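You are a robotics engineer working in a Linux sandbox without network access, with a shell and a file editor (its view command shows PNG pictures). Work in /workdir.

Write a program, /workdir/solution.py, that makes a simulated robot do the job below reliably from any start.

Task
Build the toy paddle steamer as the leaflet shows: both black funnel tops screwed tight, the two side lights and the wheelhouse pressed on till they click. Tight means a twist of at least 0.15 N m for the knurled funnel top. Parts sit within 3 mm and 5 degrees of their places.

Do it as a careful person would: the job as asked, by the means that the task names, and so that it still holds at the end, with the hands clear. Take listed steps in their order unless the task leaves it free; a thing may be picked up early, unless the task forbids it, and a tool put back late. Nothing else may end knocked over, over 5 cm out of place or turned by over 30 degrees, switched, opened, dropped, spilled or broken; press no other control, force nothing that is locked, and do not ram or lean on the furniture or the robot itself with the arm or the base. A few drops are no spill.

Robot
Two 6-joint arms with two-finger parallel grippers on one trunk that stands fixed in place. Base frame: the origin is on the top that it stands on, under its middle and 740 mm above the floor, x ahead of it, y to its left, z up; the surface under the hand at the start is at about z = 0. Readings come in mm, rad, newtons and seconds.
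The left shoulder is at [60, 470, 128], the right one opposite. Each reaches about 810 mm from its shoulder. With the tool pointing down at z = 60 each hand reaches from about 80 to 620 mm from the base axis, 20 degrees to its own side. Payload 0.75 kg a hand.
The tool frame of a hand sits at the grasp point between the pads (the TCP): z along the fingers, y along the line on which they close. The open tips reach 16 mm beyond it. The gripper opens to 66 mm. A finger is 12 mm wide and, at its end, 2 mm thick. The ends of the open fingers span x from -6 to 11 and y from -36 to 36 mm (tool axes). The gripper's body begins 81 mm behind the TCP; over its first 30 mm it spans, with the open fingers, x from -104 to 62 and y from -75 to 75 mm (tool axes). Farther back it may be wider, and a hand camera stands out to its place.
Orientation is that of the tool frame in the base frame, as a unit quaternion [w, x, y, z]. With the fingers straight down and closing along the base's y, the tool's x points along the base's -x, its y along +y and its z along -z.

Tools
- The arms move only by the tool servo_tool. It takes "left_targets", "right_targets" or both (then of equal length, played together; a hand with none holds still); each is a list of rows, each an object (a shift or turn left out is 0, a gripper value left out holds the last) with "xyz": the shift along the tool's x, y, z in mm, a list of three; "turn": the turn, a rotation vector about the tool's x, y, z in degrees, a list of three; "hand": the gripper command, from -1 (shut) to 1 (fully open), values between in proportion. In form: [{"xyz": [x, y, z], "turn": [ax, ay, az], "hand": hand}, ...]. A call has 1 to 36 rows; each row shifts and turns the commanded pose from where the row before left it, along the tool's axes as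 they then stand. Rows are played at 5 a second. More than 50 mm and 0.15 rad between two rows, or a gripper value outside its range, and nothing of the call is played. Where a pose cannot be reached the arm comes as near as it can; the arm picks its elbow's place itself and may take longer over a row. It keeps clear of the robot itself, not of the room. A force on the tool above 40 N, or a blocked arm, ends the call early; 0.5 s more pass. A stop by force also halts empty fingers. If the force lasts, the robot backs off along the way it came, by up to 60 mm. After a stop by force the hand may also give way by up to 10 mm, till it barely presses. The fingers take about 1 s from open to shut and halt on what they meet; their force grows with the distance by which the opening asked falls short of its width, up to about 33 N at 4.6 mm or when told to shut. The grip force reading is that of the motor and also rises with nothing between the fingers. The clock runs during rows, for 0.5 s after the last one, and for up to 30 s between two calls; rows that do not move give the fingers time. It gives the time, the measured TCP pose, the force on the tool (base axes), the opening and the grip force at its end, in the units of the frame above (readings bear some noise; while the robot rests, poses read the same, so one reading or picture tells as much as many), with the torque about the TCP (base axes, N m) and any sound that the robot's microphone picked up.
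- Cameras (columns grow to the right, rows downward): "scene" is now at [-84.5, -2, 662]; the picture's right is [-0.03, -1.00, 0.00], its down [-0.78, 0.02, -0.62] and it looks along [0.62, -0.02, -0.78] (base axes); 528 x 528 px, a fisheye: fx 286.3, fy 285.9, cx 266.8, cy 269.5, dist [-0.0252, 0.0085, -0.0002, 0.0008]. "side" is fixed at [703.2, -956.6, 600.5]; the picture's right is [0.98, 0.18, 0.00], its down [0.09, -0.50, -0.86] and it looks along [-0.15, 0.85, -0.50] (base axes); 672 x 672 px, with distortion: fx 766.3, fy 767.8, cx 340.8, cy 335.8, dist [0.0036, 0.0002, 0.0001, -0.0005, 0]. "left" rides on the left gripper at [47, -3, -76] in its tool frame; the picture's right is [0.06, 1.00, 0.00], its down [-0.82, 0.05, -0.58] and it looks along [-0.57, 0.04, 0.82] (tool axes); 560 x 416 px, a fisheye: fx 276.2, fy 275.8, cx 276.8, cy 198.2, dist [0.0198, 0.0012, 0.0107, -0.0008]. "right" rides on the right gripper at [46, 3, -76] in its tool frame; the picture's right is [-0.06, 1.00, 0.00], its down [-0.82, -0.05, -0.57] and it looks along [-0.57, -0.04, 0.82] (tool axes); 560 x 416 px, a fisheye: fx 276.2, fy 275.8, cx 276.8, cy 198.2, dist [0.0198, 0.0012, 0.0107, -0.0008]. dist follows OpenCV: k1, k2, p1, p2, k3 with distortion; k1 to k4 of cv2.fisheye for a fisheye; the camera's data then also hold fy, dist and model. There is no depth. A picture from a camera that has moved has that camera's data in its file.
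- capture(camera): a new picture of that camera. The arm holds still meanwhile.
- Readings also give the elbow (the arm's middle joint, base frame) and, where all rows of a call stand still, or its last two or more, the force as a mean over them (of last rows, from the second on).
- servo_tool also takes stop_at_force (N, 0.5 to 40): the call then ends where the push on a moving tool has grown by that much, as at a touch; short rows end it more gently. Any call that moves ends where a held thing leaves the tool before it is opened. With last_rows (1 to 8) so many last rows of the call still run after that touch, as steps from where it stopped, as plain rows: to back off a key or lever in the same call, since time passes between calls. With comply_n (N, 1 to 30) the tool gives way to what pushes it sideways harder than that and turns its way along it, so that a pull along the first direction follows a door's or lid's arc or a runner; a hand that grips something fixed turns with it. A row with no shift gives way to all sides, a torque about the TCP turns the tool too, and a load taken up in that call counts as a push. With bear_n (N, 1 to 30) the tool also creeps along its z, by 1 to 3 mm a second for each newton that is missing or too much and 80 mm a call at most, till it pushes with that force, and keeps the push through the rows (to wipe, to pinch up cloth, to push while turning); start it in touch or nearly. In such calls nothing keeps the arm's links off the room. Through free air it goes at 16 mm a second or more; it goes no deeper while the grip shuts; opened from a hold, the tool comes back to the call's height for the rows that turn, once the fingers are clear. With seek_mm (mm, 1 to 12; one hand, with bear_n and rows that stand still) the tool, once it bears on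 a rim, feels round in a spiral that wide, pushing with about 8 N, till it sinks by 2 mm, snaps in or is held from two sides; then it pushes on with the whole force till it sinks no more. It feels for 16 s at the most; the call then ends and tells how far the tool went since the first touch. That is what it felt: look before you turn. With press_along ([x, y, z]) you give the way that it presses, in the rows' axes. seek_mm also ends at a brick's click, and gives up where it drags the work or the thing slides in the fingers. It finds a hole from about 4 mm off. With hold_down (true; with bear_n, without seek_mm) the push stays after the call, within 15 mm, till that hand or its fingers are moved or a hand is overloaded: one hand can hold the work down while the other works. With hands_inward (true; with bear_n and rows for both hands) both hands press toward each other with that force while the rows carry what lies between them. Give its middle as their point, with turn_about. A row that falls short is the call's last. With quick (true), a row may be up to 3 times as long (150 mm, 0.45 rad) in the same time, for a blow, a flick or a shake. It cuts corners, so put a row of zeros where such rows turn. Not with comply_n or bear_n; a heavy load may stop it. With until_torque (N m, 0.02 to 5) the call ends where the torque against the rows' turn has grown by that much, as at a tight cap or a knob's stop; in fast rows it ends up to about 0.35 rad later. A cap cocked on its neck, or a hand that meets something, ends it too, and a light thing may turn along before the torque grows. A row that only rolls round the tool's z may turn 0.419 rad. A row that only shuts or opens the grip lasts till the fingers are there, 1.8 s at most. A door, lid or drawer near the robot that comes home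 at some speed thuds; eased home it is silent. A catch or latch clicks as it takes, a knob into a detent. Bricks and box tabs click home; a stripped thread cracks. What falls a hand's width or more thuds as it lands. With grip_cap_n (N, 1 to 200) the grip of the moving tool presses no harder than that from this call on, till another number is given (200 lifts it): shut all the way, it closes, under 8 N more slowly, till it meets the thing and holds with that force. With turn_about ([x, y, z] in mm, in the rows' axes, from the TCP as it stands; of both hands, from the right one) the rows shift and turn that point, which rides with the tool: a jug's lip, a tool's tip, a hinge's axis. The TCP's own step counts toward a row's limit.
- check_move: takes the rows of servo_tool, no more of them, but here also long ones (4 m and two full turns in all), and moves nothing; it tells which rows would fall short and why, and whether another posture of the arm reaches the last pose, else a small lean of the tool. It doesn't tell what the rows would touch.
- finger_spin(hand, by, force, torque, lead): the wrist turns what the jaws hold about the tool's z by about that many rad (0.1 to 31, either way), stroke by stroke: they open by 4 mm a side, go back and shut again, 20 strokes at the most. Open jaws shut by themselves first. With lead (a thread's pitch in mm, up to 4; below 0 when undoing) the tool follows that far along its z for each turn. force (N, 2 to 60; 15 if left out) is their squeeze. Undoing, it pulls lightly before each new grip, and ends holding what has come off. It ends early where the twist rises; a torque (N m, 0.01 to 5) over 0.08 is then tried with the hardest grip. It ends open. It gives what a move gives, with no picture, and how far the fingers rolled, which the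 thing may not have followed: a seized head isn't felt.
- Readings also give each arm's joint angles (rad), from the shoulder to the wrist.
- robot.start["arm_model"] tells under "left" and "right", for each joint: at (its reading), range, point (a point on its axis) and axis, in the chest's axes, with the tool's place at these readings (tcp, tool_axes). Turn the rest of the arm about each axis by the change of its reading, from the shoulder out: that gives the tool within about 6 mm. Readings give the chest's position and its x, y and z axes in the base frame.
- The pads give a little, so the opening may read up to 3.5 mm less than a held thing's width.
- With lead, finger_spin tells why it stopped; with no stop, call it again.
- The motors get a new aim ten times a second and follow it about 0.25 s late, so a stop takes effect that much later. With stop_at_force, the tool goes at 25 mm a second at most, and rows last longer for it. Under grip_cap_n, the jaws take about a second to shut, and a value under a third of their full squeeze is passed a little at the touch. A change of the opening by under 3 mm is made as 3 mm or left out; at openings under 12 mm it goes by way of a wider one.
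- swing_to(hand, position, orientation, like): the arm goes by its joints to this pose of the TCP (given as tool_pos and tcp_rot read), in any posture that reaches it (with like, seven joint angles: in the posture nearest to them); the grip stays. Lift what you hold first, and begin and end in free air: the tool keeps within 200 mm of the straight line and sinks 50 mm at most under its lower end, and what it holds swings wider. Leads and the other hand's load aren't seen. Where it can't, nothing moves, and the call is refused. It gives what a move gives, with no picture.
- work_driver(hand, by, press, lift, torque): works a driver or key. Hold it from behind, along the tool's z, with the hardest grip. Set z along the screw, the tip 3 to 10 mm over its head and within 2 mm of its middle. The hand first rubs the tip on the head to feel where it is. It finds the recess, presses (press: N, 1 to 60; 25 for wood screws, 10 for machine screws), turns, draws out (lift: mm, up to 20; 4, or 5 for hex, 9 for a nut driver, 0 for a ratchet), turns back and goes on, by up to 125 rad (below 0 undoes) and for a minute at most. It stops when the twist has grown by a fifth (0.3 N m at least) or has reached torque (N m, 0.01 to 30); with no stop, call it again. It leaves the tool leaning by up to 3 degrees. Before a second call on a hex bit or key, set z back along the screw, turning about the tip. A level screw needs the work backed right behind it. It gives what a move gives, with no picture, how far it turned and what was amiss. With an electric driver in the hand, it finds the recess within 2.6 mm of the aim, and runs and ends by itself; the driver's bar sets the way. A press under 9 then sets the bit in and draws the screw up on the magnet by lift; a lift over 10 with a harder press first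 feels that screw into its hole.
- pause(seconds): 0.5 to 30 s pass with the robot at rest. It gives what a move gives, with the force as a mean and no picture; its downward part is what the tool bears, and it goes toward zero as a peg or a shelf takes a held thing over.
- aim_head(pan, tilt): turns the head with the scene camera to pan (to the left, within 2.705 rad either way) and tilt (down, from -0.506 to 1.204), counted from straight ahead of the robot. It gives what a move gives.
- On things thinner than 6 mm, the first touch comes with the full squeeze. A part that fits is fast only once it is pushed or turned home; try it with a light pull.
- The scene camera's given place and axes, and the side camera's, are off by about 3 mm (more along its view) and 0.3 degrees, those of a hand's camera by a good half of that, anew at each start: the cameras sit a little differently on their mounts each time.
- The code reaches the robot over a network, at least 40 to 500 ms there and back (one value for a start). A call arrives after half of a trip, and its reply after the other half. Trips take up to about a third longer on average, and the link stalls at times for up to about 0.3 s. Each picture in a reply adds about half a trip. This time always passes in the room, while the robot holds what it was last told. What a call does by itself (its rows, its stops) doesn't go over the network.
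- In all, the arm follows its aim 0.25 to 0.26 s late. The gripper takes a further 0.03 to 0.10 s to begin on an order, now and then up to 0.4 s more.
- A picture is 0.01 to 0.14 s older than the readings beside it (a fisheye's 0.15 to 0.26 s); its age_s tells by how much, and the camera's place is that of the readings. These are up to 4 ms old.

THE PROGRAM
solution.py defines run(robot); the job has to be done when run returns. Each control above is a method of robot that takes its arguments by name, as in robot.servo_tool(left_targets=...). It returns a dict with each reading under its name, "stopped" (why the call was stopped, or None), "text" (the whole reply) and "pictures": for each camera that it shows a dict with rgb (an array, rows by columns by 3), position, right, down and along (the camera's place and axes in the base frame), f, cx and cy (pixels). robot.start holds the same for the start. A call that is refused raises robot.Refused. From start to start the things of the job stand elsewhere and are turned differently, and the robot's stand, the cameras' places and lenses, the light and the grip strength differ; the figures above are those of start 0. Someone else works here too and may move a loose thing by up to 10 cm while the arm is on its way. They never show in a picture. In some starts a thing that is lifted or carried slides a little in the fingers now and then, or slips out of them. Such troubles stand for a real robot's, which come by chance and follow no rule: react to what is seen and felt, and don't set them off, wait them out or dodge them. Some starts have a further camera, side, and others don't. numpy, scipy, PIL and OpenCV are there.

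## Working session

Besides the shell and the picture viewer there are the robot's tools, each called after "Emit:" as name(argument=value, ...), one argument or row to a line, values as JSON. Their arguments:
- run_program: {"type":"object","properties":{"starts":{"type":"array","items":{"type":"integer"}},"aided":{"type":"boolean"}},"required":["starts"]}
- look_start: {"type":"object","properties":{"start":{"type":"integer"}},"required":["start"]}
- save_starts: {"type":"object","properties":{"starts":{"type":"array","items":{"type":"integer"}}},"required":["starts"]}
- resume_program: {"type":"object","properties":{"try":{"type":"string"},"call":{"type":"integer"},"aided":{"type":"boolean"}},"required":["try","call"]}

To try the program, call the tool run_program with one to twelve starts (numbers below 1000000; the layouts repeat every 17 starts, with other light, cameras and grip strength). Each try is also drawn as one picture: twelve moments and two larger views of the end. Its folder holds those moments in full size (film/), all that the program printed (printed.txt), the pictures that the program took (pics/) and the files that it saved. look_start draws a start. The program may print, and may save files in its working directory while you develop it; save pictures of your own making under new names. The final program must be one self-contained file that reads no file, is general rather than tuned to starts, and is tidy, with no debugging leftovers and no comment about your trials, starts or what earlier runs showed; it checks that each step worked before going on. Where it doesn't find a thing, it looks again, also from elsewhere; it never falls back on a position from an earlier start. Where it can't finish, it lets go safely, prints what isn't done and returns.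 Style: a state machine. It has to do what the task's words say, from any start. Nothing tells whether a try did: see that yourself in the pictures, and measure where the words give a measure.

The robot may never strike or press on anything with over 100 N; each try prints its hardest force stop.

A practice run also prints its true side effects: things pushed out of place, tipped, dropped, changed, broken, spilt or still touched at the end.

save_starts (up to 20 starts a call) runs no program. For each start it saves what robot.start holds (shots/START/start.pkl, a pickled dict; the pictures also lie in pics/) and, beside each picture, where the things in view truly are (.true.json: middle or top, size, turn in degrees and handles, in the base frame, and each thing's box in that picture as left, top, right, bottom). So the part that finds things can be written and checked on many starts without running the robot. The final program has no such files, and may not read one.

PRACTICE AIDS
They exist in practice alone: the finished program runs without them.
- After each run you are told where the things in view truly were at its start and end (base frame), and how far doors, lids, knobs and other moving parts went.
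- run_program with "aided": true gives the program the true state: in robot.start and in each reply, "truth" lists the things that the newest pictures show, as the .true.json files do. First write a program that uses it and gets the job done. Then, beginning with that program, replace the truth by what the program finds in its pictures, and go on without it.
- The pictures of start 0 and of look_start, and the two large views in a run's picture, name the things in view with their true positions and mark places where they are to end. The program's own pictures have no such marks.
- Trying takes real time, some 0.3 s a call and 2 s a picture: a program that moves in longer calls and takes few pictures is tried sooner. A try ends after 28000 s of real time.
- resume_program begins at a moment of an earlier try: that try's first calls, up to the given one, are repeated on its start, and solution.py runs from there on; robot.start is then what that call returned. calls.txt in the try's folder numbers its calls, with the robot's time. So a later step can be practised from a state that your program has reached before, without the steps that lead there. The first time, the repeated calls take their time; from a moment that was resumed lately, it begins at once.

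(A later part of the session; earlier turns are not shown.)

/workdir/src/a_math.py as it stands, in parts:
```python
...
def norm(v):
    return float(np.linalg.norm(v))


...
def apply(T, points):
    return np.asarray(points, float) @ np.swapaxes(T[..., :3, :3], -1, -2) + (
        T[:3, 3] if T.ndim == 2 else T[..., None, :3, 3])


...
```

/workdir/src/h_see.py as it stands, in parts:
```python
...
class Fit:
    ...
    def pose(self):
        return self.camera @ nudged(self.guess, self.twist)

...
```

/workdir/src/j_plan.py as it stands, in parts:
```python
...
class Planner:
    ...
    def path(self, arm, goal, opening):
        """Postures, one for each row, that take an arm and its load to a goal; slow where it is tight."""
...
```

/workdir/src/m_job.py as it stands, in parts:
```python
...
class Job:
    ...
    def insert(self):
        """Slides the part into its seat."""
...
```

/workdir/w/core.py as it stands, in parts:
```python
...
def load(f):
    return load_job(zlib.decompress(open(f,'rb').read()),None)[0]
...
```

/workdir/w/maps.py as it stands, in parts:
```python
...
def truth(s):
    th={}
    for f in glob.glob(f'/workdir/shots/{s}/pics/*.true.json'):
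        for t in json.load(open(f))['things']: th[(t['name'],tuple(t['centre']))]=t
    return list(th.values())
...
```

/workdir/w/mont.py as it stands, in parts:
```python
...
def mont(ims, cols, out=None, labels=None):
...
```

```bash
cd /workdir; cat src/l_drive.py src/m_job.py
```

```text
# ---------------------------------------------------------------------------
# Moving an arm whose joints sag and stick
# ---------------------------------------------------------------------------

PLAY = np.array([5.5, 7.5, 5.5, 2.5, 2.0, 2.5]) / 1000
MOST_ROWS = 36
TIP = np.array([PAD_MIDDLE, 0, 16])


class Setback(Exception):
    """Something did not go as planned; the job takes stock and tries again."""


def sag(q):
    """How far the aim has to lead the joints for the arm's own weight."""
    reach = np.linalg.norm(chain(q)[6][..., :2, 3], axis=-1)
    return np.multiply.outer(reach, [0, -6e-5, 0, 0, 0, 0]) + [0, 0.012, -0.005, 0, 0, 0]


def rows_through(aims):
    """Rows for servo_tool that lead through joint angles, split where they would be too long."""
    poses = chain(aims)[6]
    rows = []
    for k, move in enumerate(inverse(poses[:-1]) @ poses[1:]):
        count = 1 + int(max(norm(move[:3, 3]) / 47, norm(rotvec(move[:3, :3])) / 0.14))
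        part = chain(np.linspace(aims[k], aims[k + 1], count + 1))[6]
        rows += [{"xyz": T[:3, 3].tolist(), "turn": np.degrees(rotvec(T[:3, :3])).tolist()}
                 for T in inverse(part[:-1]) @ part[1:]]
    return rows


class Drive:
    """Commands one arm. A joint follows its aim with a bias, and with some play on each change of direction."""

    def __init__(self, robot, world, arm):
        self.robot, self.world, self.arm = robot, world, arm
        self.aim, self.aim_known = arm.q, False
        self.bias, self.edge = np.zeros(6), np.zeros(6)
        self.force, self.heard = np.zeros(3), ""

    def call(self, control, **arguments):
        try:
            reply = getattr(self.robot, control)(**arguments)
        except self.robot.Refused as refusal:
            raise Setback(str(refusal))
        for arm in self.world.arms:
            arm.note(reply)
        self.force = np.array(reply[self.arm.name + "_ft_force"])
        self.heard += str(reply.get("sound", ""))
        if reply["stopped"] or control == "finger_spin":
            self.aim, self.aim_known = self.arm.q, False
        return reply

    def servo(self, rows, **options):
        for first in range(0, len(rows), MOST_ROWS):
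            targets = {self.arm.name + "_targets": rows[first:first + MOST_ROWS]}
            stopped = self.call("servo_tool", **targets, **options)["stopped"]
            if stopped:
                raise Setback(stopped)

    def command(self, aims, opening=None, **options):
        rows = rows_through(np.vstack([self.aim, aims]))
        if opening is not None:
            rows[0]["hand"] = 2 * float(opening) / FULL_OPENING - 1
        self.servo(rows, **options)
        self.aim = aims[-1]

    def fingers(self, opening):
        self.servo([{"hand": 2 * float(opening) / FULL_OPENING - 1}])

    def lead(self, q):
        return q + sag(q) + self.bias + self.edge * PLAY

    def learn_bias(self):
        self.bias = self.bias + 0.8 * (self.aim - self.lead(self.arm.q))

    def fix_aim(self):
        """Sets the arm's aim outright; rows only ever shift it."""
        aim = self.lead(self.arm.q)
        T = self.arm.shoulder @ chain(aim)[6]
        x, y, z, w = Rotation.from_matrix(T[:3, :3]).as_quat().tolist()
        self.call("swing_to", hand=self.arm.name, position=T[:3, 3].tolist(), orientation=[w, x, y, z],
                  like=self.arm.readings)
        self.aim, self.aim_known = aim, True

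    def travel(self, path, opening=None):
        """Goes briskly through free air, which leaves the joints in the middle of their play."""
        self.edge = np.zeros(6)
        self.command(self.lead(path), opening)
        self.learn_bias()

    def slide(self, T, pace=8.0, opening=None, free=True, **options):
        """Moves the tool in a straight line to a pose, by so many mm a row."""
        arm = self.arm
        start = arm.tool.pose()
        twist = difference(T, start)
        shares = np.linspace(0, 1, 2 + int(max(norm(twist[:3]), 100 * norm(twist[3:])) / pace))[1:]
        path = arm.angles(nudged(start, np.outer(shares, twist)))
        if np.abs(path[-1] - arm.q).max() > 1.2:
            raise Setback("a straight move would flip the wrist")
        change = path[-1] - arm.q
        self.edge = np.where(np.abs(change) > 0.25 * PLAY, np.sign(change), self.edge)
        self.command(self.lead(path), opening, **options)
        if free:
            self.learn_bias()

    def miss(self, T):
        """How far the fingertips are from a pose; sideways counts most."""
        now = self.arm.tool.pose()
        off = apply(T, TIP) - apply(now, TIP)
        return max(norm(off[:2]), abs(off[2]) / 2, 50 * norm(difference(T, now)[3:]))

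    def settle(self, T, tolerance, tries=6):
        for attempt in range(tries):
            if self.miss(T) < tolerance * (1 + 0.12 * attempt):
                break
            self.slide(T)

    def push(self, point, force, rows=2):
        """Leans straight down on a point of whatever the hand touches, by aiming each joint past its place."""
        arm = self.arm
        twists = joint_twists([arm.base.local @ T for T in chain(arm.q + arm.joints.offset)])
        strain = twists.T @ np.r_[-force * UP, np.cross(point, -force * UP)] / STIFFNESS
        self.edge = np.where(np.abs(strain) > 0.5 * PLAY, np.sign(strain), 0)
        self.command(np.linspace(self.aim, self.lead(arm.q) + strain, rows + 1)[1:])


# ---------------------------------------------------------------------------
# The job: a state machine whose states are methods, each returning the next
# ---------------------------------------------------------------------------

HEAD_AIMS = [(0, 0.85), (0.45, 0.8), (-0.45, 0.8), (0, 1.1)]
MOST_TRIES = 9


class Job:
    def __init__(self, robot):
        self.robot = robot
        self.world = World(robot.start)
        self.planner = Planner(self.world)
        self.drives = {arm: Drive(robot, self.world, arm) for arm in self.world.arms}
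        self.todo = list(STEPS)
        self.tries, self.tows = 0, 0
        self.carry = self.course = None
        self.eyes = []

    def run(self, state):
        while state:
            try:
                state = state()
            except Setback:
                state = self.recover

    @property
    def step(self):
        return self.todo[0]

    @property
    def part(self):
        return self.world.things[self.step.part]

    @property
    def arm(self):
        return self.carry.arm

    @property
    def drive(self):
        return self.drives[self.arm]

    # Moving and looking

    def go(self, arm, goal, opening=None):
        """Takes an arm to a posture, after parking the other one."""
        other = self.world.other(arm)
        if norm(other.q - PARKED) > 0.2 and goal is not PARKED:
            self.go(other, PARKED)
        path = self.planner.path(arm, goal, max(arm.width, opening or 0))
        if path is None:
            raise Setback("no free path")
        self.drives[arm].travel(path, opening)
        if goal is PARKED and not self.drives[arm].aim_known:
            self.drives[arm].fix_aim()

    def go_to(self, arm, T, opening=None):
        self.go(arm, arm.angles(T), opening)

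    def look(self, arm):
        self.drives[arm].call("pause", seconds=0.5)
        view = self.world.view(arm.name, self.robot.capture(camera=arm.name)["pictures"][arm.name])
        view.take_stock(arm)
        return view

    def look_at(self, point, distance, arms=None):
        """Looks at a point, from somewhere else than the last times."""
        arm, T = self.planner.viewpoint(point, distance, self.eyes, arms)
        if arm is None:
            return None
        self.go_to(arm, T, FULL_OPENING)
        self.eyes.append(arm.camera.pose()[:3, 3])
        return self.look(arm)

    def look_around(self):
        """Looks from the head for the hull and the furniture."""
        wanted = [thing for thing in self.world.things.values() if thing.kind in FURNITURE + (HULL,)]
        drive = self.drives[self.world.arms[0]]
        for pan, tilt in HEAD_AIMS:
            drive.call("aim_head", pan=pan, tilt=tilt)
            drive.call("pause", seconds=0.5)
            view = self.world.view("scene", self.robot.capture(camera="scene")["pictures"]["scene"])
            view.follow_all(wanted)
            view.discover(wanted)
            if all(thing.found for thing in wanted):
                break

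    def search(self, wanted):
        """Looks over the table, nearest first to where the things should be, till they are all found."""
        x, y = grid(np.arange(230, 680, 110), np.arange(-680, 681, 170))
        spots = np.c_[x, y, np.full(len(x), 10.0)]
        spots = np.vstack([[self.world.likely_place(thing) for thing in wanted], spots])
        spots = spots[gaps([thing.placed() for thing in self.world.known() if thing.kind in (EASEL, BIN)], spots, 0) > 0]
        visits = np.zeros(len(spots))
        for _ in range(45):
            missing = [thing for thing in wanted if not thing.found]
            if not missing:
                break
            near = np.linalg.norm(spots - self.world.likely_place(missing[0]), axis=1)
            spot = spots[(near + 170 * visits).argmin()]
            visits += np.linalg.norm(spots - spot, axis=1) < 65
            self.look_at(spot, 210)

    # States

    def survey(self):
        """Lifts the hands aside, and finds everything on the table."""
        for arm, drive in self.drives.items():
            drive.travel(densely([arm.q, arm.q + 0.3 * LIFT, PARKED + 0.15 * LIFT, PARKED], arm, 45)[1:], FULL_OPENING)
            drive.fix_aim()
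        self.look_around()
        if not self.world.things["easel"].found:
            return self.finish
        self.search([thing for thing in self.world.things.values() if thing.kind not in FURNITURE])
        return self.choose

    def choose(self):
        """Takes up the leaflet's next step, moving the hull first if it lies badly."""
        world = self.world
        if not self.todo or self.tries >= MOST_TRIES:
            return self.finish
        self.tries += 1
        self.search([world.hull, self.part])
        if not (world.hull.found and self.part.found):
            return self.finish
        if self.tows < 3:
            self.course = Harbour(world).course(self.todo)
            if self.course is not None:
                return self.tow
        return self.inspect

    def tow(self):
        """Slides the hull along its course."""
        hull = self.world.hull
        self.tows += 1
        carry, course = Harbour(self.world).towing(self.planner, self.course)
        if carry is None:
            return self.inspect
        self.carry, self.tries = carry, self.tries - 1
        self.grasp()
        hold = inverse(self.arm.tool.pose()) @ hull.pose()
        hull.put(self.arm.tool, hold, sigmas(1, 0.01))
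        path = self.arm.angles(raised(course[1:], 2.0) @ inverse(hold))
        try:
            self.drive.travel(densely([self.arm.q, *path], self.arm, 12)[1:])
            self.drive.slide(course[-1] @ inverse(hold))
        finally:
            hull.put(None, station_poses(Harbour.station(hull)), sigmas((6, 6, 0.3), (0.003, 0.003, 0.1)))
        self.let_go()
        self.look(self.arm)
        return self.choose

    def inspect(self):
        """Has a good look at the part, and plans how to carry it."""
        part = self.part
        view = self.look_at(apply(part.pose(), part.kind.shape.centre), 120 + 0.7 * part.kind.shape.radius)
        if view is None or not view.saw(part):
            return self.choose
        view.reconsider(part)
        self.carry = self.planner.carry(self.step)
        return self.take if self.carry else self.choose

    def grasp(self):
        """Closes the hand on the thing to be carried, if it is still where it was."""
        arm, drive, carry, thing = self.arm, self.drive, self.carry, self.carry.thing
        planned = thing.pose() @ carry.grip
        self.go_to(arm, backed(planned, HOVER), FULL_OPENING)
        seen = self.look(arm).saw(thing)
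        twist = difference(thing.pose() @ carry.grip, planned)
        if not seen or norm(twist[:3]) > 12 or norm(twist[3:]) > 0.2:
            raise Setback("the thing is not where it was")
        target = thing.pose() @ carry.grip
        drive.slide(backed(target, 18), opening=opened(carry.width, SPARE_TO_TAKE))
        drive.settle(backed(target, 18), 1.5)
        drive.slide(target, 5)
        drive.settle(target, 0.9, 4)
        drive.fingers(0)
        if abs(arm.width + 1.5 - carry.width) > 4.5:
            raise Setback("the fingers did not close on the thing")

    def take(self):
        """Picks the part up."""
        arm, part = self.arm, self.part
        rise = self.planner.rise(part)
        self.grasp()
        hold = inverse(arm.tool.pose()) @ part.pose()
        pinch = apply(hold @ self.carry.grip, TIP)
        part.put(arm.tool, pose((0, -pinch[1], 0)) @ hold, sigmas((1, 0.4, 1), 0.025))
        arm.held = part
        self.drive.slide(raised(arm.tool.pose(), rise))
        return self.insert if self.carry.stop is None else self.set_down

    def bring(self, goals, rise):
        """Carries the held part to hang over one of its goals, sees how it sits in the hand, and returns that goal."""
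        arm, part = self.arm, self.arm.held
        goal = self.planner.placing(arm, goals, rise)
        if goal is None:
            raise Setback("the part cannot be placed with this grip")
        self.go_to(arm, raised(goal, rise) @ inverse(part.local))
        return goal

    def check_hold(self):
        """Looks at the held part, which may have slipped in the fingers."""
        arm, part = self.arm, self.arm.held
        if arm.width < self.carry.width - 6:
            raise Setback("the part has left the fingers")
        part.loosen(sigmas((1.5, 0.1, 1.5), (0.005, 0.04, 0.005)))
        view = self.look(arm)
        if not view.saw(part):
            part.loosen(sigmas((4, 0.2, 4), (0.03, 0.25, 0.03)))
            view.follow(part)
        return view

    def let_go(self):
        arm = self.arm
        self.drive.fingers(opened(arm.width + 1.5, SPARE_TO_LEAVE))
        arm.held = None
        self.drive.slide(backed(arm.tool.pose(), HOVER), 7)

    def set_down(self):
        """Sets the part down on the table, to take it again with a better grip."""
        arm, part = self.arm, self.part
        goal = self.bring([(self.carry.stop, 0)], 25)
        self.check_hold()
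        self.drive.slide(raised(goal, 5) @ inverse(part.local))
        self.drive.settle(raised(goal, 5) @ inverse(part.local), 1.5, 2)
        self.drive.slide(raised(goal, -1.5) @ inverse(part.local), 3, free=False)
        part.put(None, goal, resting_sigmas(part.kind, goal, 3))
        self.let_go()
        self.look(arm)
        return self.choose

    def insert(self):
        """Slides the part into its seat."""
        arm, drive, part, step = self.arm, self.drive, self.part, self.step
        seat = self.world.seat(step)
        goals = [(raised(seat, drop), drop / 8) for drop in sorted({0, step.drop / 2, step.drop})]
        self.fit = inverse(seat) @ self.bring(goals, step.slide + 12)
        self.drop = apply(seat @ self.fit, (0, 0, 0))[2] - seat[2, 3]
        for attempt in range(7):
            self.line_up(attempt)
            if self.enter():
                break
            drive.slide(raised(arm.tool.pose(), step.slide + 6 - self.height()), 4, free=False)
        else:
            raise Setback("the part does not go in")
        if step.fastening == SCREWED:
            return self.screw
        self.lower()
        return self.press if step.fastening == PRESSED else self.release

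    def tool_at(self, height):
        """The tool's pose with the held part so far above its seat."""
        return raised(self.world.seat(self.step) @ self.fit, height - self.drop) @ inverse(self.part.local)

    def height(self):
        return self.part.pose()[2, 3] - self.world.seat(self.step)[2, 3]

    def line_up(self, attempt):
        step = self.step
        for _ in range(3):
            before = self.tool_at(step.slide + 6)
            view = self.check_hold()
            if not (self.world.hull.found and view.saw(self.world.hull)):
                raise Setback("the boat is not where it was")
            target = self.tool_at(step.slide + 6)
            near = self.drive.miss(target) < 3 and norm(target[:3, 3] - before[:3, 3]) < 1.5
            self.drive.settle(target, 1.5, 3)
            if near:
                break
        self.drive.slide(self.tool_at(step.slide + 2.5), 3)
        self.drive.settle(self.tool_at(step.slide + 2.5), 0.6)

    def enter(self):
        """Lowers the part onto its peg or into its hole; False if it lands on the rim."""
        step = self.step
        depth = min(7, step.slide)
        self.drive.slide(self.tool_at(step.slide - depth), 2, free=False)
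        if self.height() > step.slide - depth + 2:
            self.drive.push(self.part.pose()[:3, 3], 4)
        return self.height() < step.slide - min(3, depth / 2)

    def lower(self):
        """Follows the part down to its seat."""
        while self.height() > self.drop + 1:
            before = self.height()
            self.drive.slide(self.tool_at(max(self.drop - 1, before - 25)), 5, free=False)
            if before - self.height() < 1:
                break

    def press(self):
        for force in (8, 14, 20, 27, 33):
            self.drive.push(self.part.pose()[:3, 3], force)
            if self.height() < 0.8:
                break
        self.drive.push(self.part.pose()[:3, 3], 1)
        return self.release

    def screw(self):
        return self.release

    def release(self):
        """Lets go of the part, and looks whether it sits right."""
        part, step = self.part, self.step
        base = self.world.things[step.base]
        rest = raised(self.world.seat(step) @ self.fit, -self.drop)
        part.put(base, inverse(base.pose()) @ rest, sigmas((0.7, 0.7, 3), (0.015, 0.015, 0.015)))
        self.world.hull.loosen(sigmas((2, 2, 0), (0, 0, 0.02)))
        self.let_go()
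        self.look(self.arm)
        self.todo.pop(0)
        self.tries = self.tows = 0
        self.eyes = []
        return self.choose

    def recover(self):
        return self.finish

    def finish(self):
        for arm in self.world.arms:
            self.go(arm, PARKED)
        if self.todo:
            print("Not done:", ", ".join(step.part for step in self.todo))


def run(robot):
    job = Job(robot)
    job.run(job.survey)
```

```bash
cd /workdir; cat w/build.py w/dev.py w/core.py w/ed.py w/mock.py w/maps.py w/mont.py
```

```text
import glob,sys,base64
src=''.join(open(f).read() for f in sorted(glob.glob('/workdir/src/[a-z]_*.py')))
args=sys.argv[1:]
if 'final' not in args:
    src+=open('/workdir/w/dev.py').read()
    for a in args:
        if a.endswith('.pkl'): src+='\nRESUME = %r\n'%base64.b64encode(open(a,'rb').read()).decode()
        elif a.endswith('.py'): src+='\n'+open(a).read()
        else: src+='\ndef dev_stop(job, name):\n    return %s\n'%a
compile(src,'solution.py','exec');open('/workdir/solution.py','w').write(src);print(len(src.split('\n')),'lines')


# ======================= development layer =======================
import base64, io, os, pickle, sys, time, traceback, zlib
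np.set_printoptions(precision=1, suppress=True, linewidth=220)
DEV = dict(calls=0, t=0.0, log=[], pics=0, states=0)
def dlog(*a):
    with open("dev.txt", "a") as f:
        print("[%d %.0f]" % (DEV["calls"], DEV["t"]), *a, file=f)
def shared_objects():
    out = {}
    for name, kind in THINGS.items():
        out["k" + name] = kind
    for n, step in enumerate(STEPS):
        out["s%d" % n] = step
    return out
class DevPickler(pickle.Pickler):
    def __init__(self, f):
        super().__init__(f); self.ids = {id(v): k for k, v in shared_objects().items()}
    def persistent_id(self, o):
        if isinstance(o, Spy): return "robot"
        return self.ids.get(id(o))
    def reducer_override(self, o):
        if isinstance(o, type) and globals().get(o.__name__) is o and o.__module__ == Job.__module__:
            return (eval, ("__import__('builtins').DEVNS[%r]" % o.__name__,))
        return NotImplemented
class DevUnpickler(pickle.Unpickler):
    def __init__(self, f, robot):
        super().__init__(f); self.robot = robot
    def persistent_load(self, k):
        return self.robot if k == "robot" else shared_objects()[k]
import builtins
builtins.DEVNS = globals()
def dump_job(job, state):
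    f = io.BytesIO(); DevPickler(f).dump((job, state, DEV["calls"], DEV["pics"])); return f.getvalue()
def load_job(data, robot):
    return DevUnpickler(io.BytesIO(data), robot).load()
class Spy:
    def __init__(self, robot):
        self.robot, self.start, self.Refused = robot, robot.start, robot.Refused
    def __getattr__(self, name):
        def call(**k):
            r = getattr(self.robot, name)(**k)
            DEV["calls"] += 1; DEV["t"] = r.get("t", DEV["t"])
            light = {a: b for a, b in r.items() if a != "pictures"}
            if name == "capture":
                light["pictures"] = {c: {a: b for a, b in p.items() if a != "rgb"} for c, p in r["pictures"].items()}
            with open("calls.pkl", "ab") as f: pickle.dump((DEV["calls"], name, k, light), f)
            odd = [l for l in r["text"].split("\n") if any(w in l.lower() for w in ("sound", "reach", "click", "thud", "heard", "short"))]
            if r.get("stopped") or odd or name == "finger_spin": dlog("   !!", name, r.get("stopped"), odd if name != "finger_spin" else r["text"][:260].replace("\n", "|"))
            return r
        return call
def draw(view, k=2):
    im = cv2.resize((np.clip(view.picture.rgb, 0, 1)[:, :, ::-1] * 255).astype(np.uint8), None, fx=k, fy=k, interpolation=cv2.INTER_CUBIC)
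    for th, f in view.fits.items():
        if not f.count: continue
        for p, dd, ww in zip(f.outline.pixels, f.misfit, f.sure):
            cv2.circle(im, tuple(int(round(v * k + (k - 1) / 2)) for v in p), 1, (0, 0, 255) if ww == 0 else (0, 255, 0) if abs(dd) < .8 else (255, 0, 255), -1)
        p = f.outline.pixels.mean(0) * k
        cv2.putText(im, f'{th.name[:9]} {f.score:.2f}', (int(p[0]) + 8, int(p[1])), 0, .45, (0, 255, 255) if f.good else (0, 0, 255), 1, cv2.LINE_AA)
    return im
def brief(view):
    return " ".join(f'{th.name.replace(" ", "")[:7]}:{f.score:.2f}{"" if f.good else "!"}' for th, f in view.fits.items() if f.count)
def wrap_method(cls, name, after, before=None):
    old = getattr(cls, name)
    def new(self, *a, **k):
        pre = before(self, *a, **k) if before else None
        out = old(self, *a, **k)
        after(self, out, pre, *a, **k)
        return out
    new.__name__ = name
    setattr(cls, name, new)
def after_look(job, view, pre, arm):
    DEV["pics"] += 1
    cv2.imwrite("v%03d.jpg" % DEV["pics"], draw(view), [cv2.IMWRITE_JPEG_QUALITY, 88])
    now = {t.name for t in job.world.known()}
    dlog("  look v%03d" % DEV["pics"], arm.name, brief(view), *(["+%s" % sorted(now - pre)] if now - pre else []), *(["-%s" % sorted(pre - now)] if pre - now else []))
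def before_look(job, arm):
    open("w%03d.pkl" % (DEV["pics"] + 1), "wb").write(zlib.compress(dump_job(job, "look"), 1))
    return {t.name for t in job.world.known()}
wrap_method(Job, "look", after_look, before_look)
def off(drive, T):
    return apply(drive.arm.tool.pose(), TIP) - apply(T, TIP)
wrap_method(Drive, "slide", lambda d, o, p, T, *a, **k: dlog("    slide", d.arm.name[0], "by", -p, "off", off(d, T), "ang %.0f" % (1000 * norm(difference(T, d.arm.tool.pose())[3:])), "F", d.force, *([] if k.get("free", True) else ["touch"])), lambda d, T, *a, **k: off(d, T))
wrap_method(Drive, "travel", lambda d, o, p, path, *a, **k: dlog("    travel", d.arm.name[0], len(path), "at", d.arm.tool.pose()[:3, 3].round(), "q", (d.arm.q * 100).round().astype(int), "off", off(d, d.arm.frames(path[-1])[2]), "bias", (d.bias * 1000).round().astype(int)))
wrap_method(Drive, "push", lambda d, o, p, pt, f, *a, **k: dlog("    push", f, "moved", d.arm.tool.pose()[:3, 3] - p, "F", d.force), lambda d, *a, **k: d.arm.tool.pose()[:3, 3])
wrap_method(Drive, "fingers", lambda d, o, p, w: dlog("    fingers", round(float(w), 1), "->", d.arm.width))
def say_carry(c):
    if c is None: return "None"
    T = c.thing.pose() @ c.grip
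    return f"{c.thing.name} {c.arm.name} cost {c.cost:.1f} lean {np.degrees(np.arccos(-T[2, 2])):.0f} griptilt {np.degrees(np.arccos(np.clip(-c.grip[2, 2], -1, 1))):.0f} w {c.width} at {T[:3, 3].round()} stop {None if c.stop is None else (c.stop[:3, 3].round(), c.stop[:3, 2].round(1))}"
wrap_method(Planner, "carry", lambda s, c, p, step: dlog("  plan", say_carry(c), "%.1fs" % (time.process_time() - p)), lambda *a: time.process_time())
def stations(course):
    return None if course is None else (len(course), [np.r_[T[:2, 3], np.degrees(heading(T[:3, 0]))].round() for T in course[[0, -1]]])
wrap_method(Harbour, "course", lambda s, c, p, steps: dlog("  course", stations(c), "cost now %.1f" % s.costs(s.now[None], steps)[0], "%.1fs" % (time.process_time() - p)), lambda *a: time.process_time())
wrap_method(Harbour, "towing", lambda s, c, p, *a: dlog("  towing", say_carry(c[0]), stations(c[1])))
wrap_method(View, "reconsider", lambda s, c, p, th: c and dlog("  FLIPPED", th.name))
def seat_errors(job):
    out = []
    for step in STEPS:
        th = job.world.things[step.part]
        if th.rides_on(job.world.hull):
            seat = job.world.seat(step)
            out.append((step.part, job.world.hull.pose()[:3, :3].T @ (th.pose()[:3, 3] - seat[:3, 3]), round(float(np.degrees(between(th.pose()[:3, 2], seat[:3, 2]))), 1)))
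    return out
def dev_run(job, state):
    began = time.time()
    while state:
        name = state.__name__
        DEV["states"] += 1
        open("s%04d_%s.pkl" % (DEV["calls"], name), "wb").write(zlib.compress(dump_job(job, name), 1))
        dlog(name.upper(), job.todo[0].part if job.todo else "", "try", job.tries)
        if dev_stop(job, name): break
        try:
            state = state()
        except Setback as e:
            dlog("SETBACK", e); print("setback", DEV["calls"], name, job.todo[0].part if job.todo else "", str(e)[:70])
            state = job.recover
        if name in ("release", "verify"): dlog("  seat", seat_errors(job)[-1:])
    dlog("END", seat_errors(job))
    print("t %.0f calls %d pics %d real %.0f left %d" % (DEV["t"], DEV["calls"], DEV["pics"], time.time() - began, len(job.todo)))
def dev_stop(job, name):
    return False
RESUME = None
def run(robot):
    spy = Spy(robot)
    try:
        if RESUME:
            job, name, DEV["calls"], DEV["pics"] = load_job(zlib.decompress(base64.b64decode(RESUME)), spy)
            for arm in job.world.arms:
                if arm.name + "_width" in robot.start: arm.note(robot.start)
        else:
            job, name = Job(spy), "survey"
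        dev_run(job, getattr(job, name))
    except Exception:
        dlog(traceback.format_exc()); print(traceback.format_exc()[-600:])
import glob,os
for _f in sorted(glob.glob('/workdir/src/[a-z]_*.py'))+['/workdir/w/dev.py']:
    exec(compile(open(_f).read(),os.path.basename(_f),'exec'))
np.set_printoptions(precision=2,suppress=True,linewidth=200)
VERBOSE=[False]
def dlog(*a):
    if VERBOSE[0]: print(*a)
def load(f):
    return load_job(zlib.decompress(open(f,'rb').read()),None)[0]
def calls(run):
    out=[];f=open(run+'/calls.pkl','rb')
    while True:
        try: out.append(pickle.load(f))
        except EOFError: return out
def sub(f,a,b,n=1):
    f='/workdir/src/'+f
    s=open(f).read(); assert s.count(a)>=1,(f,a); open(f,'w').write(s.replace(a,b) if n==0 else s.replace(a,b,n))
def cut(f,a,b,new):
    f='/workdir/src/'+f
    s=open(f).read(); i=s.index(a); j=s.index(b,i) if b else len(s); open(f,'w').write(s[:i]+new+s[j:])
# smoke test: perfect joints, pictures replayed from the start
from core import *
import core,tempfile
os.chdir(tempfile.mkdtemp());core.VERBOSE[0]=True
class R:
    class Refused(Exception): pass
    def __init__(s):
        s.start=pickle.load(open('/workdir/shots/0/start.pkl','rb'));s.r=dict(s.start)
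        L=pickle.load(open('/workdir/runs/004_start0/log.pkl','rb'));s.scene=[l[2] for l in L if l[0]=='capture' and l[1]['camera']=='scene'][0]
        s.T={h:pose(s.r[h+'_tool_pos'],Rotation.from_quat(np.roll(s.r[h+'_tcp_rot'],-1)).as_matrix()) for h in('left','right')};s.T0=dict(s.T)
    def rep(s):
        for h,T in s.T.items(): s.r[h+'_tool_pos']=T[:3,3].tolist();s.r[h+'_tcp_rot']=np.roll(Rotation.from_matrix(T[:3,:3]).as_quat(),1).tolist()
        s.r['stopped']=None;s.r['text']='';return dict(s.r)
    def servo_tool(s,**k):
        for h in s.T:
            for row in k.get(h+'_targets',[]):
                assert norm(row.get('xyz',[0]))<50 and norm(rad(row.get('turn',[0])))<.15
                s.T[h]=s.T[h]@pose(row.get('xyz',[0,0,0]),rot(rad(row.get('turn',[0,0,0]))))
        return s.rep()
    def swing_to(s,hand,position,orientation,like): s.T[hand]=pose(position,Rotation.from_quat(np.roll(orientation,-1)).as_matrix());return s.rep()
    def pause(s,**k): return s.rep()
    aim_head=pause
    def capture(s,camera):
        if camera=='scene': return s.scene
        p=dict(s.start['pictures'][camera]);C=s.T[camera]@inverse(s.T0[camera])@camera_pose(p)
        p.update(position=C[:3,3],right=C[:3,0],down=C[:3,1],along=C[:3,2]);s.n=getattr(s,'n',0)+1
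        if s.n>3: raise KeyboardInterrupt
        return dict(pictures={camera:p},text='')
run(R())
from geo import *; from mont import *; import glob
def truth(s):
    th={}
    for f in glob.glob(f'/workdir/shots/{s}/pics/*.true.json'):
        for t in json.load(open(f))['things']: th[(t['name'],tuple(t['centre']))]=t
    return list(th.values())
if __name__=='__main__':
  ims=[]
  for s in range(17):
    P=start(s)['pictures']['scene']
    xs=np.arange(760,40,-2.);ys=np.arange(600,-660,-2.)
    X,Y=np.meshgrid(xs,ys,indexing='ij');uv=proj(P,np.c_[X.ravel(),Y.ravel(),0*X.ravel()]).reshape(X.shape+(2,)).astype(np.float32)
    im=cv2.remap(P['rgb'][:,:,::-1],uv[...,0],uv[...,1],cv2.INTER_LINEAR)
    px=lambda x,y:(int((600-y)/2),int((760-x)/2))
    for y in (470,-470): cv2.circle(im,px(60,y),275,(255,255,255),1)
    for t in truth(s):
        c=t['centre'];L,W=t['size'][:2];a=np.radians(t['yaw']);u=np.array([np.cos(a),np.sin(a)]);v=np.array([-u[1],u[0]])
        cv2.polylines(im,[np.array([px(*(c[:2]+u*L/2*i+v*W/2*j)) for i,j in((1,1),(1,-1),(-1,-1),(-1,1))])],True,(0,255,0),1)
    ims.append(im)
  mont(ims[:15],3,'t.png',range(17))
import cv2, numpy as np, sys
def mont(ims, cols, out=None, labels=None):
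    h=max(i.shape[0] for i in ims); w=max(i.shape[1] for i in ims)
    rows=(len(ims)+cols-1)//cols
    M=np.zeros((rows*h,cols*w,3),np.uint8)
    for k,i in enumerate(ims):
        r,c=divmod(k,cols); M[r*h:r*h+i.shape[0],c*w:c*w+i.shape[1]]=i
        if labels: cv2.putText(M,str(labels[k]),(c*w+4,r*h+18),0,0.6,(0,255,255),2)
    if out: cv2.imwrite(out,M)
    return M
```

```bash
cd /workdir; python w/build.py 'name=="choose"'
```

```text
2203 lines
```

Emit:
run_program(
  starts=[0,1,2,3],
)

```text
start 0: the program ran to its end; ended at 38 s after 20 calls; force stops 0; side effects: none; picture: runs/007_start0/film.png
truly, at the start (base frame, mm): steamer hull middle [524.0, -23.0, 68.0], turned 143.0 degrees; toy boiler middle [532.0, -278.0, 25.0], turned 90.0 degrees; paddle wheel middle [627.0, -280.0, 27.0], turned 90.0 degrees; steamer deck middle [432.0, -399.0, 27.0], turned 85.0 degrees; steamer cabin middle [626.0, -412.0, 21.0], turned 90.0 degrees; cabin roof middle [531.0, -401.0, 21.0], turned 90.0 degrees; steamer funnel middle [458.0, 233.0, 24.0], turned 90.0 degrees; steamer funnel middle [389.0, 209.0, 20.0], turned 140.0 degrees; life ring middle [576.0, 241.0, 9.0], turned 177.0 degrees; flag mast middle [458.0, 357.0, 54.0], turned 90.0 degrees; toy captain middle [486.0, 177.0, 19.0], turned -132.0 degrees; toy sailor middle [524.0, 225.0, 23.0], turned -68.0 degrees; knurled funnel top middle [631.0, 244.0, 12.0], turned 57.0 degrees; knurled funnel top middle [534.0, 306.0, 12.0], turned -166.0 degrees; red side light middle [615.0, 361.0, 12.0], turned 22.0 degrees; green side light middle [581.0, 357.0, 12.0], turned 153.0 degrees
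truly, at the end (base frame, mm): steamer hull middle [524.0, -23.0, 68.0], turned 143.0 degrees; toy boiler middle [532.0, -278.0, 25.0], turned 90.0 degrees; paddle wheel middle [627.0, -280.0, 27.0], turned 90.0 degrees; steamer deck middle [432.0, -399.0, 27.0], turned 85.0 degrees; steamer cabin middle [626.0, -412.0, 21.0], turned 90.0 degrees; cabin roof middle [531.0, -401.0, 21.0], turned 90.0 degrees; steamer funnel middle [458.0, 233.0, 24.0], turned 90.0 degrees; steamer funnel middle [389.0, 209.0, 20.0], turned 140.0 degrees; life ring middle [576.0, 241.0, 9.0], turned 177.0 degrees; flag mast middle [458.0, 357.0, 54.0], turned 90.0 degrees; toy captain middle [486.0, 177.0, 19.0], turned -132.0 degrees; toy sailor middle [524.0, 225.0, 23.0], turned -68.0 degrees; knurled funnel top middle [631.0, 244.0, 12.0], turned 57.0 degrees; knurled funnel top middle [534.0, 306.0, 12.0], turned -166.0 degrees; red side light middle [615.0, 361.0, 12.0], turned 22.0 degrees; green side light middle [581.0, 357.0, 12.0], turned 153.0 degrees
t 38 calls 20 pics 4 real 81 left 16

start 1: the program ran to its end; ended at 51 s after 29 calls; force stops 0; side effects: none; picture: runs/007_start1/film.png
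truly, at the start (base frame, mm): steamer hull middle [524.0, -70.0, 68.0], turned -157.0 degrees; toy boiler middle [537.0, -270.0, 25.0], turned 90.0 degrees; paddle wheel middle [632.0, -272.0, 27.0], turned 90.0 degrees; steamer deck middle [363.0, -365.0, 24.0], turned -62.0 degrees; steamer cabin middle [632.0, -393.0, 21.0], turned -76.0 degrees; cabin roof middle [537.0, -393.0, 21.0], turned 90.0 degrees; steamer funnel middle [457.0, 287.0, 24.0], turned -179.0 degrees; steamer funnel middle [374.0, 185.0, 20.0], turned -7.0 degrees; life ring middle [602.0, 356.0, 9.0], turned -40.0 degrees; flag mast middle [458.0, 357.0, 54.0], turned 90.0 degrees; toy captain middle [593.0, 255.0, 23.0], turned 121.0 degrees; toy sailor middle [562.0, 295.0, 23.0], turned 134.0 degrees; knurled funnel top middle [435.0, 156.0, 8.0], turned 50.0 degrees; knurled funnel top middle [657.0, 246.0, 12.0], turned 103.0 degrees; red side light middle [590.0, 180.0, 8.0], turned 100.0 degrees; green side light middle [481.0, 233.0, 12.0], turned 135.0 degrees
truly, at the end (base frame, mm): steamer hull middle [524.0, -70.0, 68.0], turned -157.0 degrees; toy boiler middle [537.0, -270.0, 25.0], turned 90.0 degrees; paddle wheel middle [632.0, -272.0, 27.0], turned 90.0 degrees; steamer deck middle [363.0, -365.0, 24.0], turned -62.0 degrees; steamer cabin middle [632.0, -393.0, 21.0], turned -76.0 degrees; cabin roof middle [537.0, -393.0, 21.0], turned 90.0 degrees; steamer funnel middle [457.0, 287.0, 24.0], turned -179.0 degrees; steamer funnel middle [374.0, 185.0, 20.0], turned -7.0 degrees; life ring middle [602.0, 356.0, 9.0], turned -40.0 degrees; flag mast middle [458.0, 357.0, 54.0], turned 90.0 degrees; toy captain middle [593.0, 255.0, 23.0], turned 121.0 degrees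; toy sailor middle [562.0, 295.0, 23.0], turned 134.0 degrees; knurled funnel top middle [435.0, 156.0, 8.0], turned 50.0 degrees; knurled funnel top middle [657.0, 246.0, 12.0], turned 103.0 degrees; red side light middle [590.0, 180.0, 8.0], turned 100.0 degrees; green side light middle [481.0, 233.0, 12.0], turned 135.0 degrees
t 51 calls 29 pics 7 real 108 left 16

start 2: the program ran to its end; ended at 48 s after 23 calls; force stops 0; side effects: none; picture: runs/007_start2/film.png
truly, at the start (base frame, mm): steamer hull middle [510.0, -86.0, 68.0], turned -8.0 degrees; toy boiler middle [542.0, -380.0, 25.0], turned 94.0 degrees; paddle wheel middle [637.0, -375.0, 27.0], turned 94.0 degrees; steamer deck middle [449.0, -501.0, 27.0], turned 96.0 degrees; steamer cabin middle [647.0, -506.0, 21.0], turned 94.0 degrees; cabin roof middle [552.0, -503.0, 21.0], turned 94.0 degrees; steamer funnel middle [353.0, 83.0, 20.0], turned 141.0 degrees; steamer funnel middle [437.0, 190.0, 24.0], turned 77.0 degrees; life ring middle [521.0, 251.0, 9.0], turned 163.0 degrees; flag mast middle [458.0, 257.0, 54.0], turned 90.0 degrees; toy captain middle [601.0, 190.0, 23.0], turned -131.0 degrees; toy sailor middle [581.0, 257.0, 23.0], turned 90.0 degrees; knurled funnel top middle [464.0, 118.0, 12.0], turned -141.0 degrees; knurled funnel top middle [657.0, 80.0, 8.0], turned -56.0 degrees; red side light middle [567.0, 125.0, 12.0], turned -172.0 degrees; green side light middle [533.0, 126.0, 12.0], turned 169.0 degrees
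truly, at the end (base frame, mm): steamer hull middle [510.0, -86.0, 68.0], turned -8.0 degrees; toy boiler middle [542.0, -380.0, 25.0], turned 94.0 degrees; paddle wheel middle [637.0, -375.0, 27.0], turned 94.0 degrees; steamer deck middle [449.0, -501.0, 27.0], turned 96.0 degrees; steamer cabin middle [647.0, -506.0, 21.0], turned 94.0 degrees; cabin roof middle [552.0, -503.0, 21.0], turned 94.0 degrees; steamer funnel middle [353.0, 83.0, 20.0], turned 141.0 degrees; steamer funnel middle [437.0, 190.0, 24.0], turned 77.0 degrees; life ring middle [521.0, 251.0, 9.0], turned 163.0 degrees; flag mast middle [458.0, 257.0, 54.0], turned 90.0 degrees; toy captain middle [601.0, 190.0, 23.0], turned -131.0 degrees; toy sailor middle [581.0, 257.0, 23.0], turned 90.0 degrees; knurled funnel top middle [464.0, 118.0, 12.0], turned -141.0 degrees; knurled funnel top middle [657.0, 80.0, 8.0], turned -56.0 degrees; red side light middle [567.0, 125.0, 12.0], turned -172.0 degrees; green side light middle [533.0, 126.0, 12.0], turned 169.0 degrees
t 47 calls 23 pics 5 real 97 left 16

start 3: the program ran to its end; ended at 38 s after 20 calls; force stops 0; side effects: none; picture: runs/007_start3/film.png
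truly, at the start (base frame, mm): steamer hull middle [528.0, -37.0, 68.0], turned -169.0 degrees; toy boiler middle [547.0, -259.0, 25.0], turned 88.0 degrees; paddle wheel middle [642.0, -265.0, 27.0], turned 88.0 degrees; steamer deck middle [368.0, -374.0, 24.0], turned -129.0 degrees; steamer cabin middle [637.0, -396.0, 21.0], turned 88.0 degrees; cabin roof middle [552.0, -438.0, 22.0], turned 100.0 degrees; steamer funnel middle [441.0, 250.0, 24.0], turned 58.0 degrees; steamer funnel middle [342.0, 197.0, 20.0], turned 151.0 degrees; life ring middle [642.0, 357.0, 9.0], turned 90.0 degrees; flag mast middle [458.0, 357.0, 54.0], turned 90.0 degrees; toy captain middle [566.0, 219.0, 23.0], turned -103.0 degrees; toy sailor middle [533.0, 362.0, 23.0], turned -101.0 degrees; knurled funnel top middle [498.0, 215.0, 12.0], turned 131.0 degrees; knurled funnel top middle [519.0, 295.0, 12.0], turned 90.0 degrees; red side light middle [642.0, 233.0, 16.0], turned 90.0 degrees; green side light middle [592.0, 175.0, 8.0], turned -138.0 degrees
truly, at the end (base frame, mm): steamer hull middle [528.0, -37.0, 68.0], turned -169.0 degrees; toy boiler middle [547.0, -259.0, 25.0], turned 88.0 degrees; paddle wheel middle [642.0, -265.0, 27.0], turned 88.0 degrees; steamer deck middle [368.0, -374.0, 24.0], turned -129.0 degrees; steamer cabin middle [637.0, -396.0, 21.0], turned 88.0 degrees; cabin roof middle [552.0, -438.0, 22.0], turned 100.0 degrees; steamer funnel middle [441.0, 250.0, 24.0], turned 58.0 degrees; steamer funnel middle [342.0, 197.0, 20.0], turned 151.0 degrees; life ring middle [642.0, 357.0, 9.0], turned 90.0 degrees; flag mast middle [458.0, 357.0, 54.0], turned 90.0 degrees; toy captain middle [566.0, 219.0, 23.0], turned -103.0 degrees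; toy sailor middle [533.0, 362.0, 23.0], turned -101.0 degrees; knurled funnel top middle [498.0, 215.0, 12.0], turned 131.0 degrees; knurled funnel top middle [519.0, 295.0, 12.0], turned 90.0 degrees; red side light middle [642.0, 233.0, 16.0], turned 90.0 degrees; green side light middle [592.0, 175.0, 8.0], turned -138.0 degrees
t 38 calls 20 pics 4 real 84 left 16
```

```bash
cd /workdir; cat runs/007_start0/dev.txt | cut -c1-260; cat > w/cmp.py <<'E'
from core import *
from maps import truth
import sys
NAMES={'hull':'steamer hull','boiler':'toy boiler','paddle wheel':'paddle wheel','deck':'steamer deck','cabin':'steamer cabin','roof':'cabin roof','aft funnel':'steamer funnel','fore funnel':'steamer funnel','life ring':'life ring','mast':'flag mast','captain':'toy captain','sailor':'toy sailor','aft top':'knurled funnel top','fore top':'knurled funnel top','red light':'red side light','green light':'green side light'}
def compare(job,s):
    tr=truth(s%17);out=[]
    for n,t in job.world.things.items():
        if not t.found: out.append(n+':MISSING');continue
        if n not in NAMES: continue
        c=apply(t.pose(),t.kind.shape.centre)
        cs=[np.array(x['centre']) for x in tr if x['name']==NAMES[n]]
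        if not cs: continue
        d=min((c-x for x in cs),key=norm)
        if norm(d)>6: out.append(f'{n}:{d.round()}')
    return ' '.join(out)
if __name__=='__main__':
    for d in sorted(glob.glob(f'/workdir/runs/{sys.argv[1]}_start*')):
        f=glob.glob(d+'/s*_choose.pkl')
        print(d[-8:], compare(load(sorted(f)[0]),int(d.split('start')[1])) if f else None)
E
cd w; python cmp.py 007
```

```text
[0 0] SURVEY boiler try 0
[1 5]     travel l 22 at [360. 471. 244.] q [ -1 -21 175   2 159   0] off [0.2 1.2 5.5] bias [  7   8   6 -14  -2   4]
[3 12]     travel r 26 at [ 358. -470.  242.] q [ -1 -21 176   2 158  -2] off [-1.7  0.8  3.8] bias [ 10  14  -4 -16   4  12]
[8 18]     travel r 6 at [ 531. -359.  220.] q [ 24  49  90  -1 177   1] off [-4.5 -0.4 -4.5] bias [  4  19 -25  -5   4   5]
[10 19]   look v001 right hull:0.75 bigtray:0.41 roof:0.82 cabin:0.39 paddlew:0.60 boiler:0.59 +['boiler', 'cabin', 'paddle wheel', 'roof']
[11 24]     travel r 4 at [ 425. -336.  215.] q [ 37  -1 162  -3 136  38] off [ 8.1  2.8 -2.1] bias [  6 -11   7  -7  -8   8]
[13 25]   look v002 right hull:0.70 roof:0.78 cabin:0.46 paddlew:0.59 boiler:0.27! bigtray:0.37 deck:0.77 +['deck']
[14 30]     travel r 4 at [ 361. -469.  238.] q [  1 -20 175  -1 158   1] off [ 1.7  0.5 -0.1] bias [  0 -11   6  -1  -1   4]
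[15 32]     travel l 6 at [523. 320. 214.] q [-31  36 113  -1 152   1] off [-3.2  2.2 -8.3] bias [  1   6 -12  -3  -1  -1]
[17 33]   look v003 left hull:0.69 smalltr:0.55 captain:0.59 wheelho:0.77 redligh:0.81 aftfunn:0.72 greenli:0.76 sailor:0.60 liferin:0.57 afttop:0.93 foretop:0.94 +['aft funnel', 'aft top', 'captain', 'fore top', 'green light', 'life ring', 'red light', 'sailo
[18 36]     travel l 5 at [396. 359. 209.] q [-33 -20 189   4 117   0] off [ 7.  -1.3 -0.4] bias [ -6 -14   9   4  -4  -6]
[20 38]   look v004 left hull:0.73 aftfunn:0.57 wheelho:0.50 afttop:0.83 captain:0.48 sailor:0.70 foretop:0.95 liferin:0.55 smalltr:0.59 mast:0.63 forefun:0.65 +['fore funnel', 'mast']
[20 38] CHOOSE boiler try 0
[20 38] END []
7_start0 cabin:[-3. 14. -0.] mast:[ 3. -9.  0.]
7_start1 green light:[-4.  6. -0.] red light:[-4.  6.  0.] aft funnel:[-3.  6. -0.] fore funnel:[-3.  5. -0.] aft top:[-4.  5. -0.] fore top:[ -3. 212.  10.] sailor:[-4.  6. -0.] captain:[-4.  6. -0.] life ring:[-4.  6. -1.] mast:[6. 3. 0.]
7_start2 cabin:[ 2. -6. -0.] aft funnel:[ 302. -470.   -4.] mast:[  3. -12.   0.]
7_start3 deck:[48. 59.  5.] mast:[ 3. -9. -0.]
```

```bash
cd /workdir; for s in 1 2 3; do grep look runs/007_start$s/dev.txt | cut -c1-330; done; cat > w/m.py <<'E'
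import sys,cv2
sys.path.insert(0,'/workdir/w')
from mont import mont
# usage: m.py cols scale files...
cols=int(sys.argv[1]);k=float(sys.argv[2])
mont([cv2.resize(cv2.imread(f),None,fx=k,fy=k,interpolation=cv2.INTER_AREA) for f in sys.argv[3:]],cols,'/workdir/w/t.png',[f.split('start')[-1][:-4] for f in sys.argv[3:]])
E
```

```text
[10 19]   look v001 right hull:0.70 bigtray:0.43 roof:0.68 paddlew:0.47 boiler:0.53 +['boiler', 'paddle wheel', 'roof']
[13 24]   look v002 right hull:0.73 roof:0.67 paddlew:0.50 boiler:0.41 bigtray:0.51 deck:0.35! cabin:0.81 +['cabin']
[16 30]   look v003 right hull:0.50 roof:0.73 cabin:0.74 paddlew:0.42 boiler:0.47 bigtray:0.38 deck:0.53 +['deck']
[20 37]   look v004 left hull:0.61 smalltr:0.49 captain:0.64 wheelho:0.71 aftfunn:0.68 greenli:0.70 sailor:0.57 liferin:0.63 afttop:0.89 +['aft funnel', 'aft top', 'captain', 'green light', 'life ring', 'sailor', 'wheelhouse']
[23 42]   look v005 left hull:0.63 aftfunn:0.41 wheelho:0.43 afttop:0.91 sailor:0.57 captain:0.58 liferin:0.57 greenli:0.70 smalltr:0.50 mast:0.60 forefun:0.67 foretop:0.54 +['fore funnel', 'fore top', 'mast']
[26 47]   look v006 left hull:0.53 captain:0.64 sailor:0.63 liferin:0.60 smalltr:0.41
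[29 51]   look v007 left hull:0.63 paddlew:0.39! wheelho:0.68 sailor:0.61 captain:0.69 liferin:0.70 smalltr:0.30 redligh:0.55 +['red light']
[10 21]   look v001 right hull:0.70 bigtray:0.48 roof:0.67 cabin:0.80 aftfunn:0.68 boiler:0.57 +['aft funnel', 'boiler', 'cabin', 'roof']
[13 27]   look v002 right roof:0.67 cabin:0.76 hull:0.58 boiler:0.79 aftfunn:0.54! bigtray:0.37 deck:0.62 +['deck']
[16 33]   look v003 right cabin:0.81 hull:0.62 roof:0.74 aftfunn:0.27! boiler:0.58 bigtray:0.40 paddlew:0.53 +['paddle wheel']
[20 41]   look v004 left hull:0.75 smalltr:0.49 captain:0.67 wheelho:0.67 redligh:0.74 greenli:0.70 sailor:0.67 liferin:0.83 afttop:0.88 foretop:0.83 +['aft top', 'captain', 'fore top', 'green light', 'life ring', 'red light', 'sailor', 'wheelhouse']
[23 47]   look v005 left hull:0.72 afttop:0.92 wheelho:0.69 liferin:0.86 captain:0.76 sailor:0.69 foretop:0.82 greenli:0.57 redligh:0.73 smalltr:0.50 mast:0.67 forefun:0.71 +['fore funnel', 'mast']
[10 19]   look v001 right hull:0.68 bigtray:0.46 roof:0.62 cabin:0.86 paddlew:0.56 +['cabin', 'paddle wheel', 'roof']
[13 26]   look v002 right hull:0.79 roof:0.71 cabin:0.81 paddlew:0.43 bigtray:0.41 deck:0.62 boiler:0.55 +['boiler', 'deck']
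[17 33]   look v003 left hull:0.71 smalltr:0.53 captain:0.64 wheelho:0.68 redligh:0.97 greenli:0.64 sailor:0.75 liferin:0.77 afttop:0.95 foretop:0.82 +['aft top', 'captain', 'fore top', 'green light', 'life ring', 'red light', 'sailor', 'wheelhouse']
[20 38]   look v004 left hull:0.84 wheelho:0.73 afttop:0.95 foretop:0.87 sailor:0.65 captain:0.71 liferin:0.65 smalltr:0.62 mast:0.70 aftfunn:0.80 forefun:0.72 +['aft funnel', 'fore funnel', 'mast']
```

```bash
cd /workdir/runs; python ../w/m.py 2 0.75 007_start1/v005.jpg 007_start2/v001.jpg 007_start3/v002.jpg 007_start0/v001.jpg
```

```text
(no output)
```

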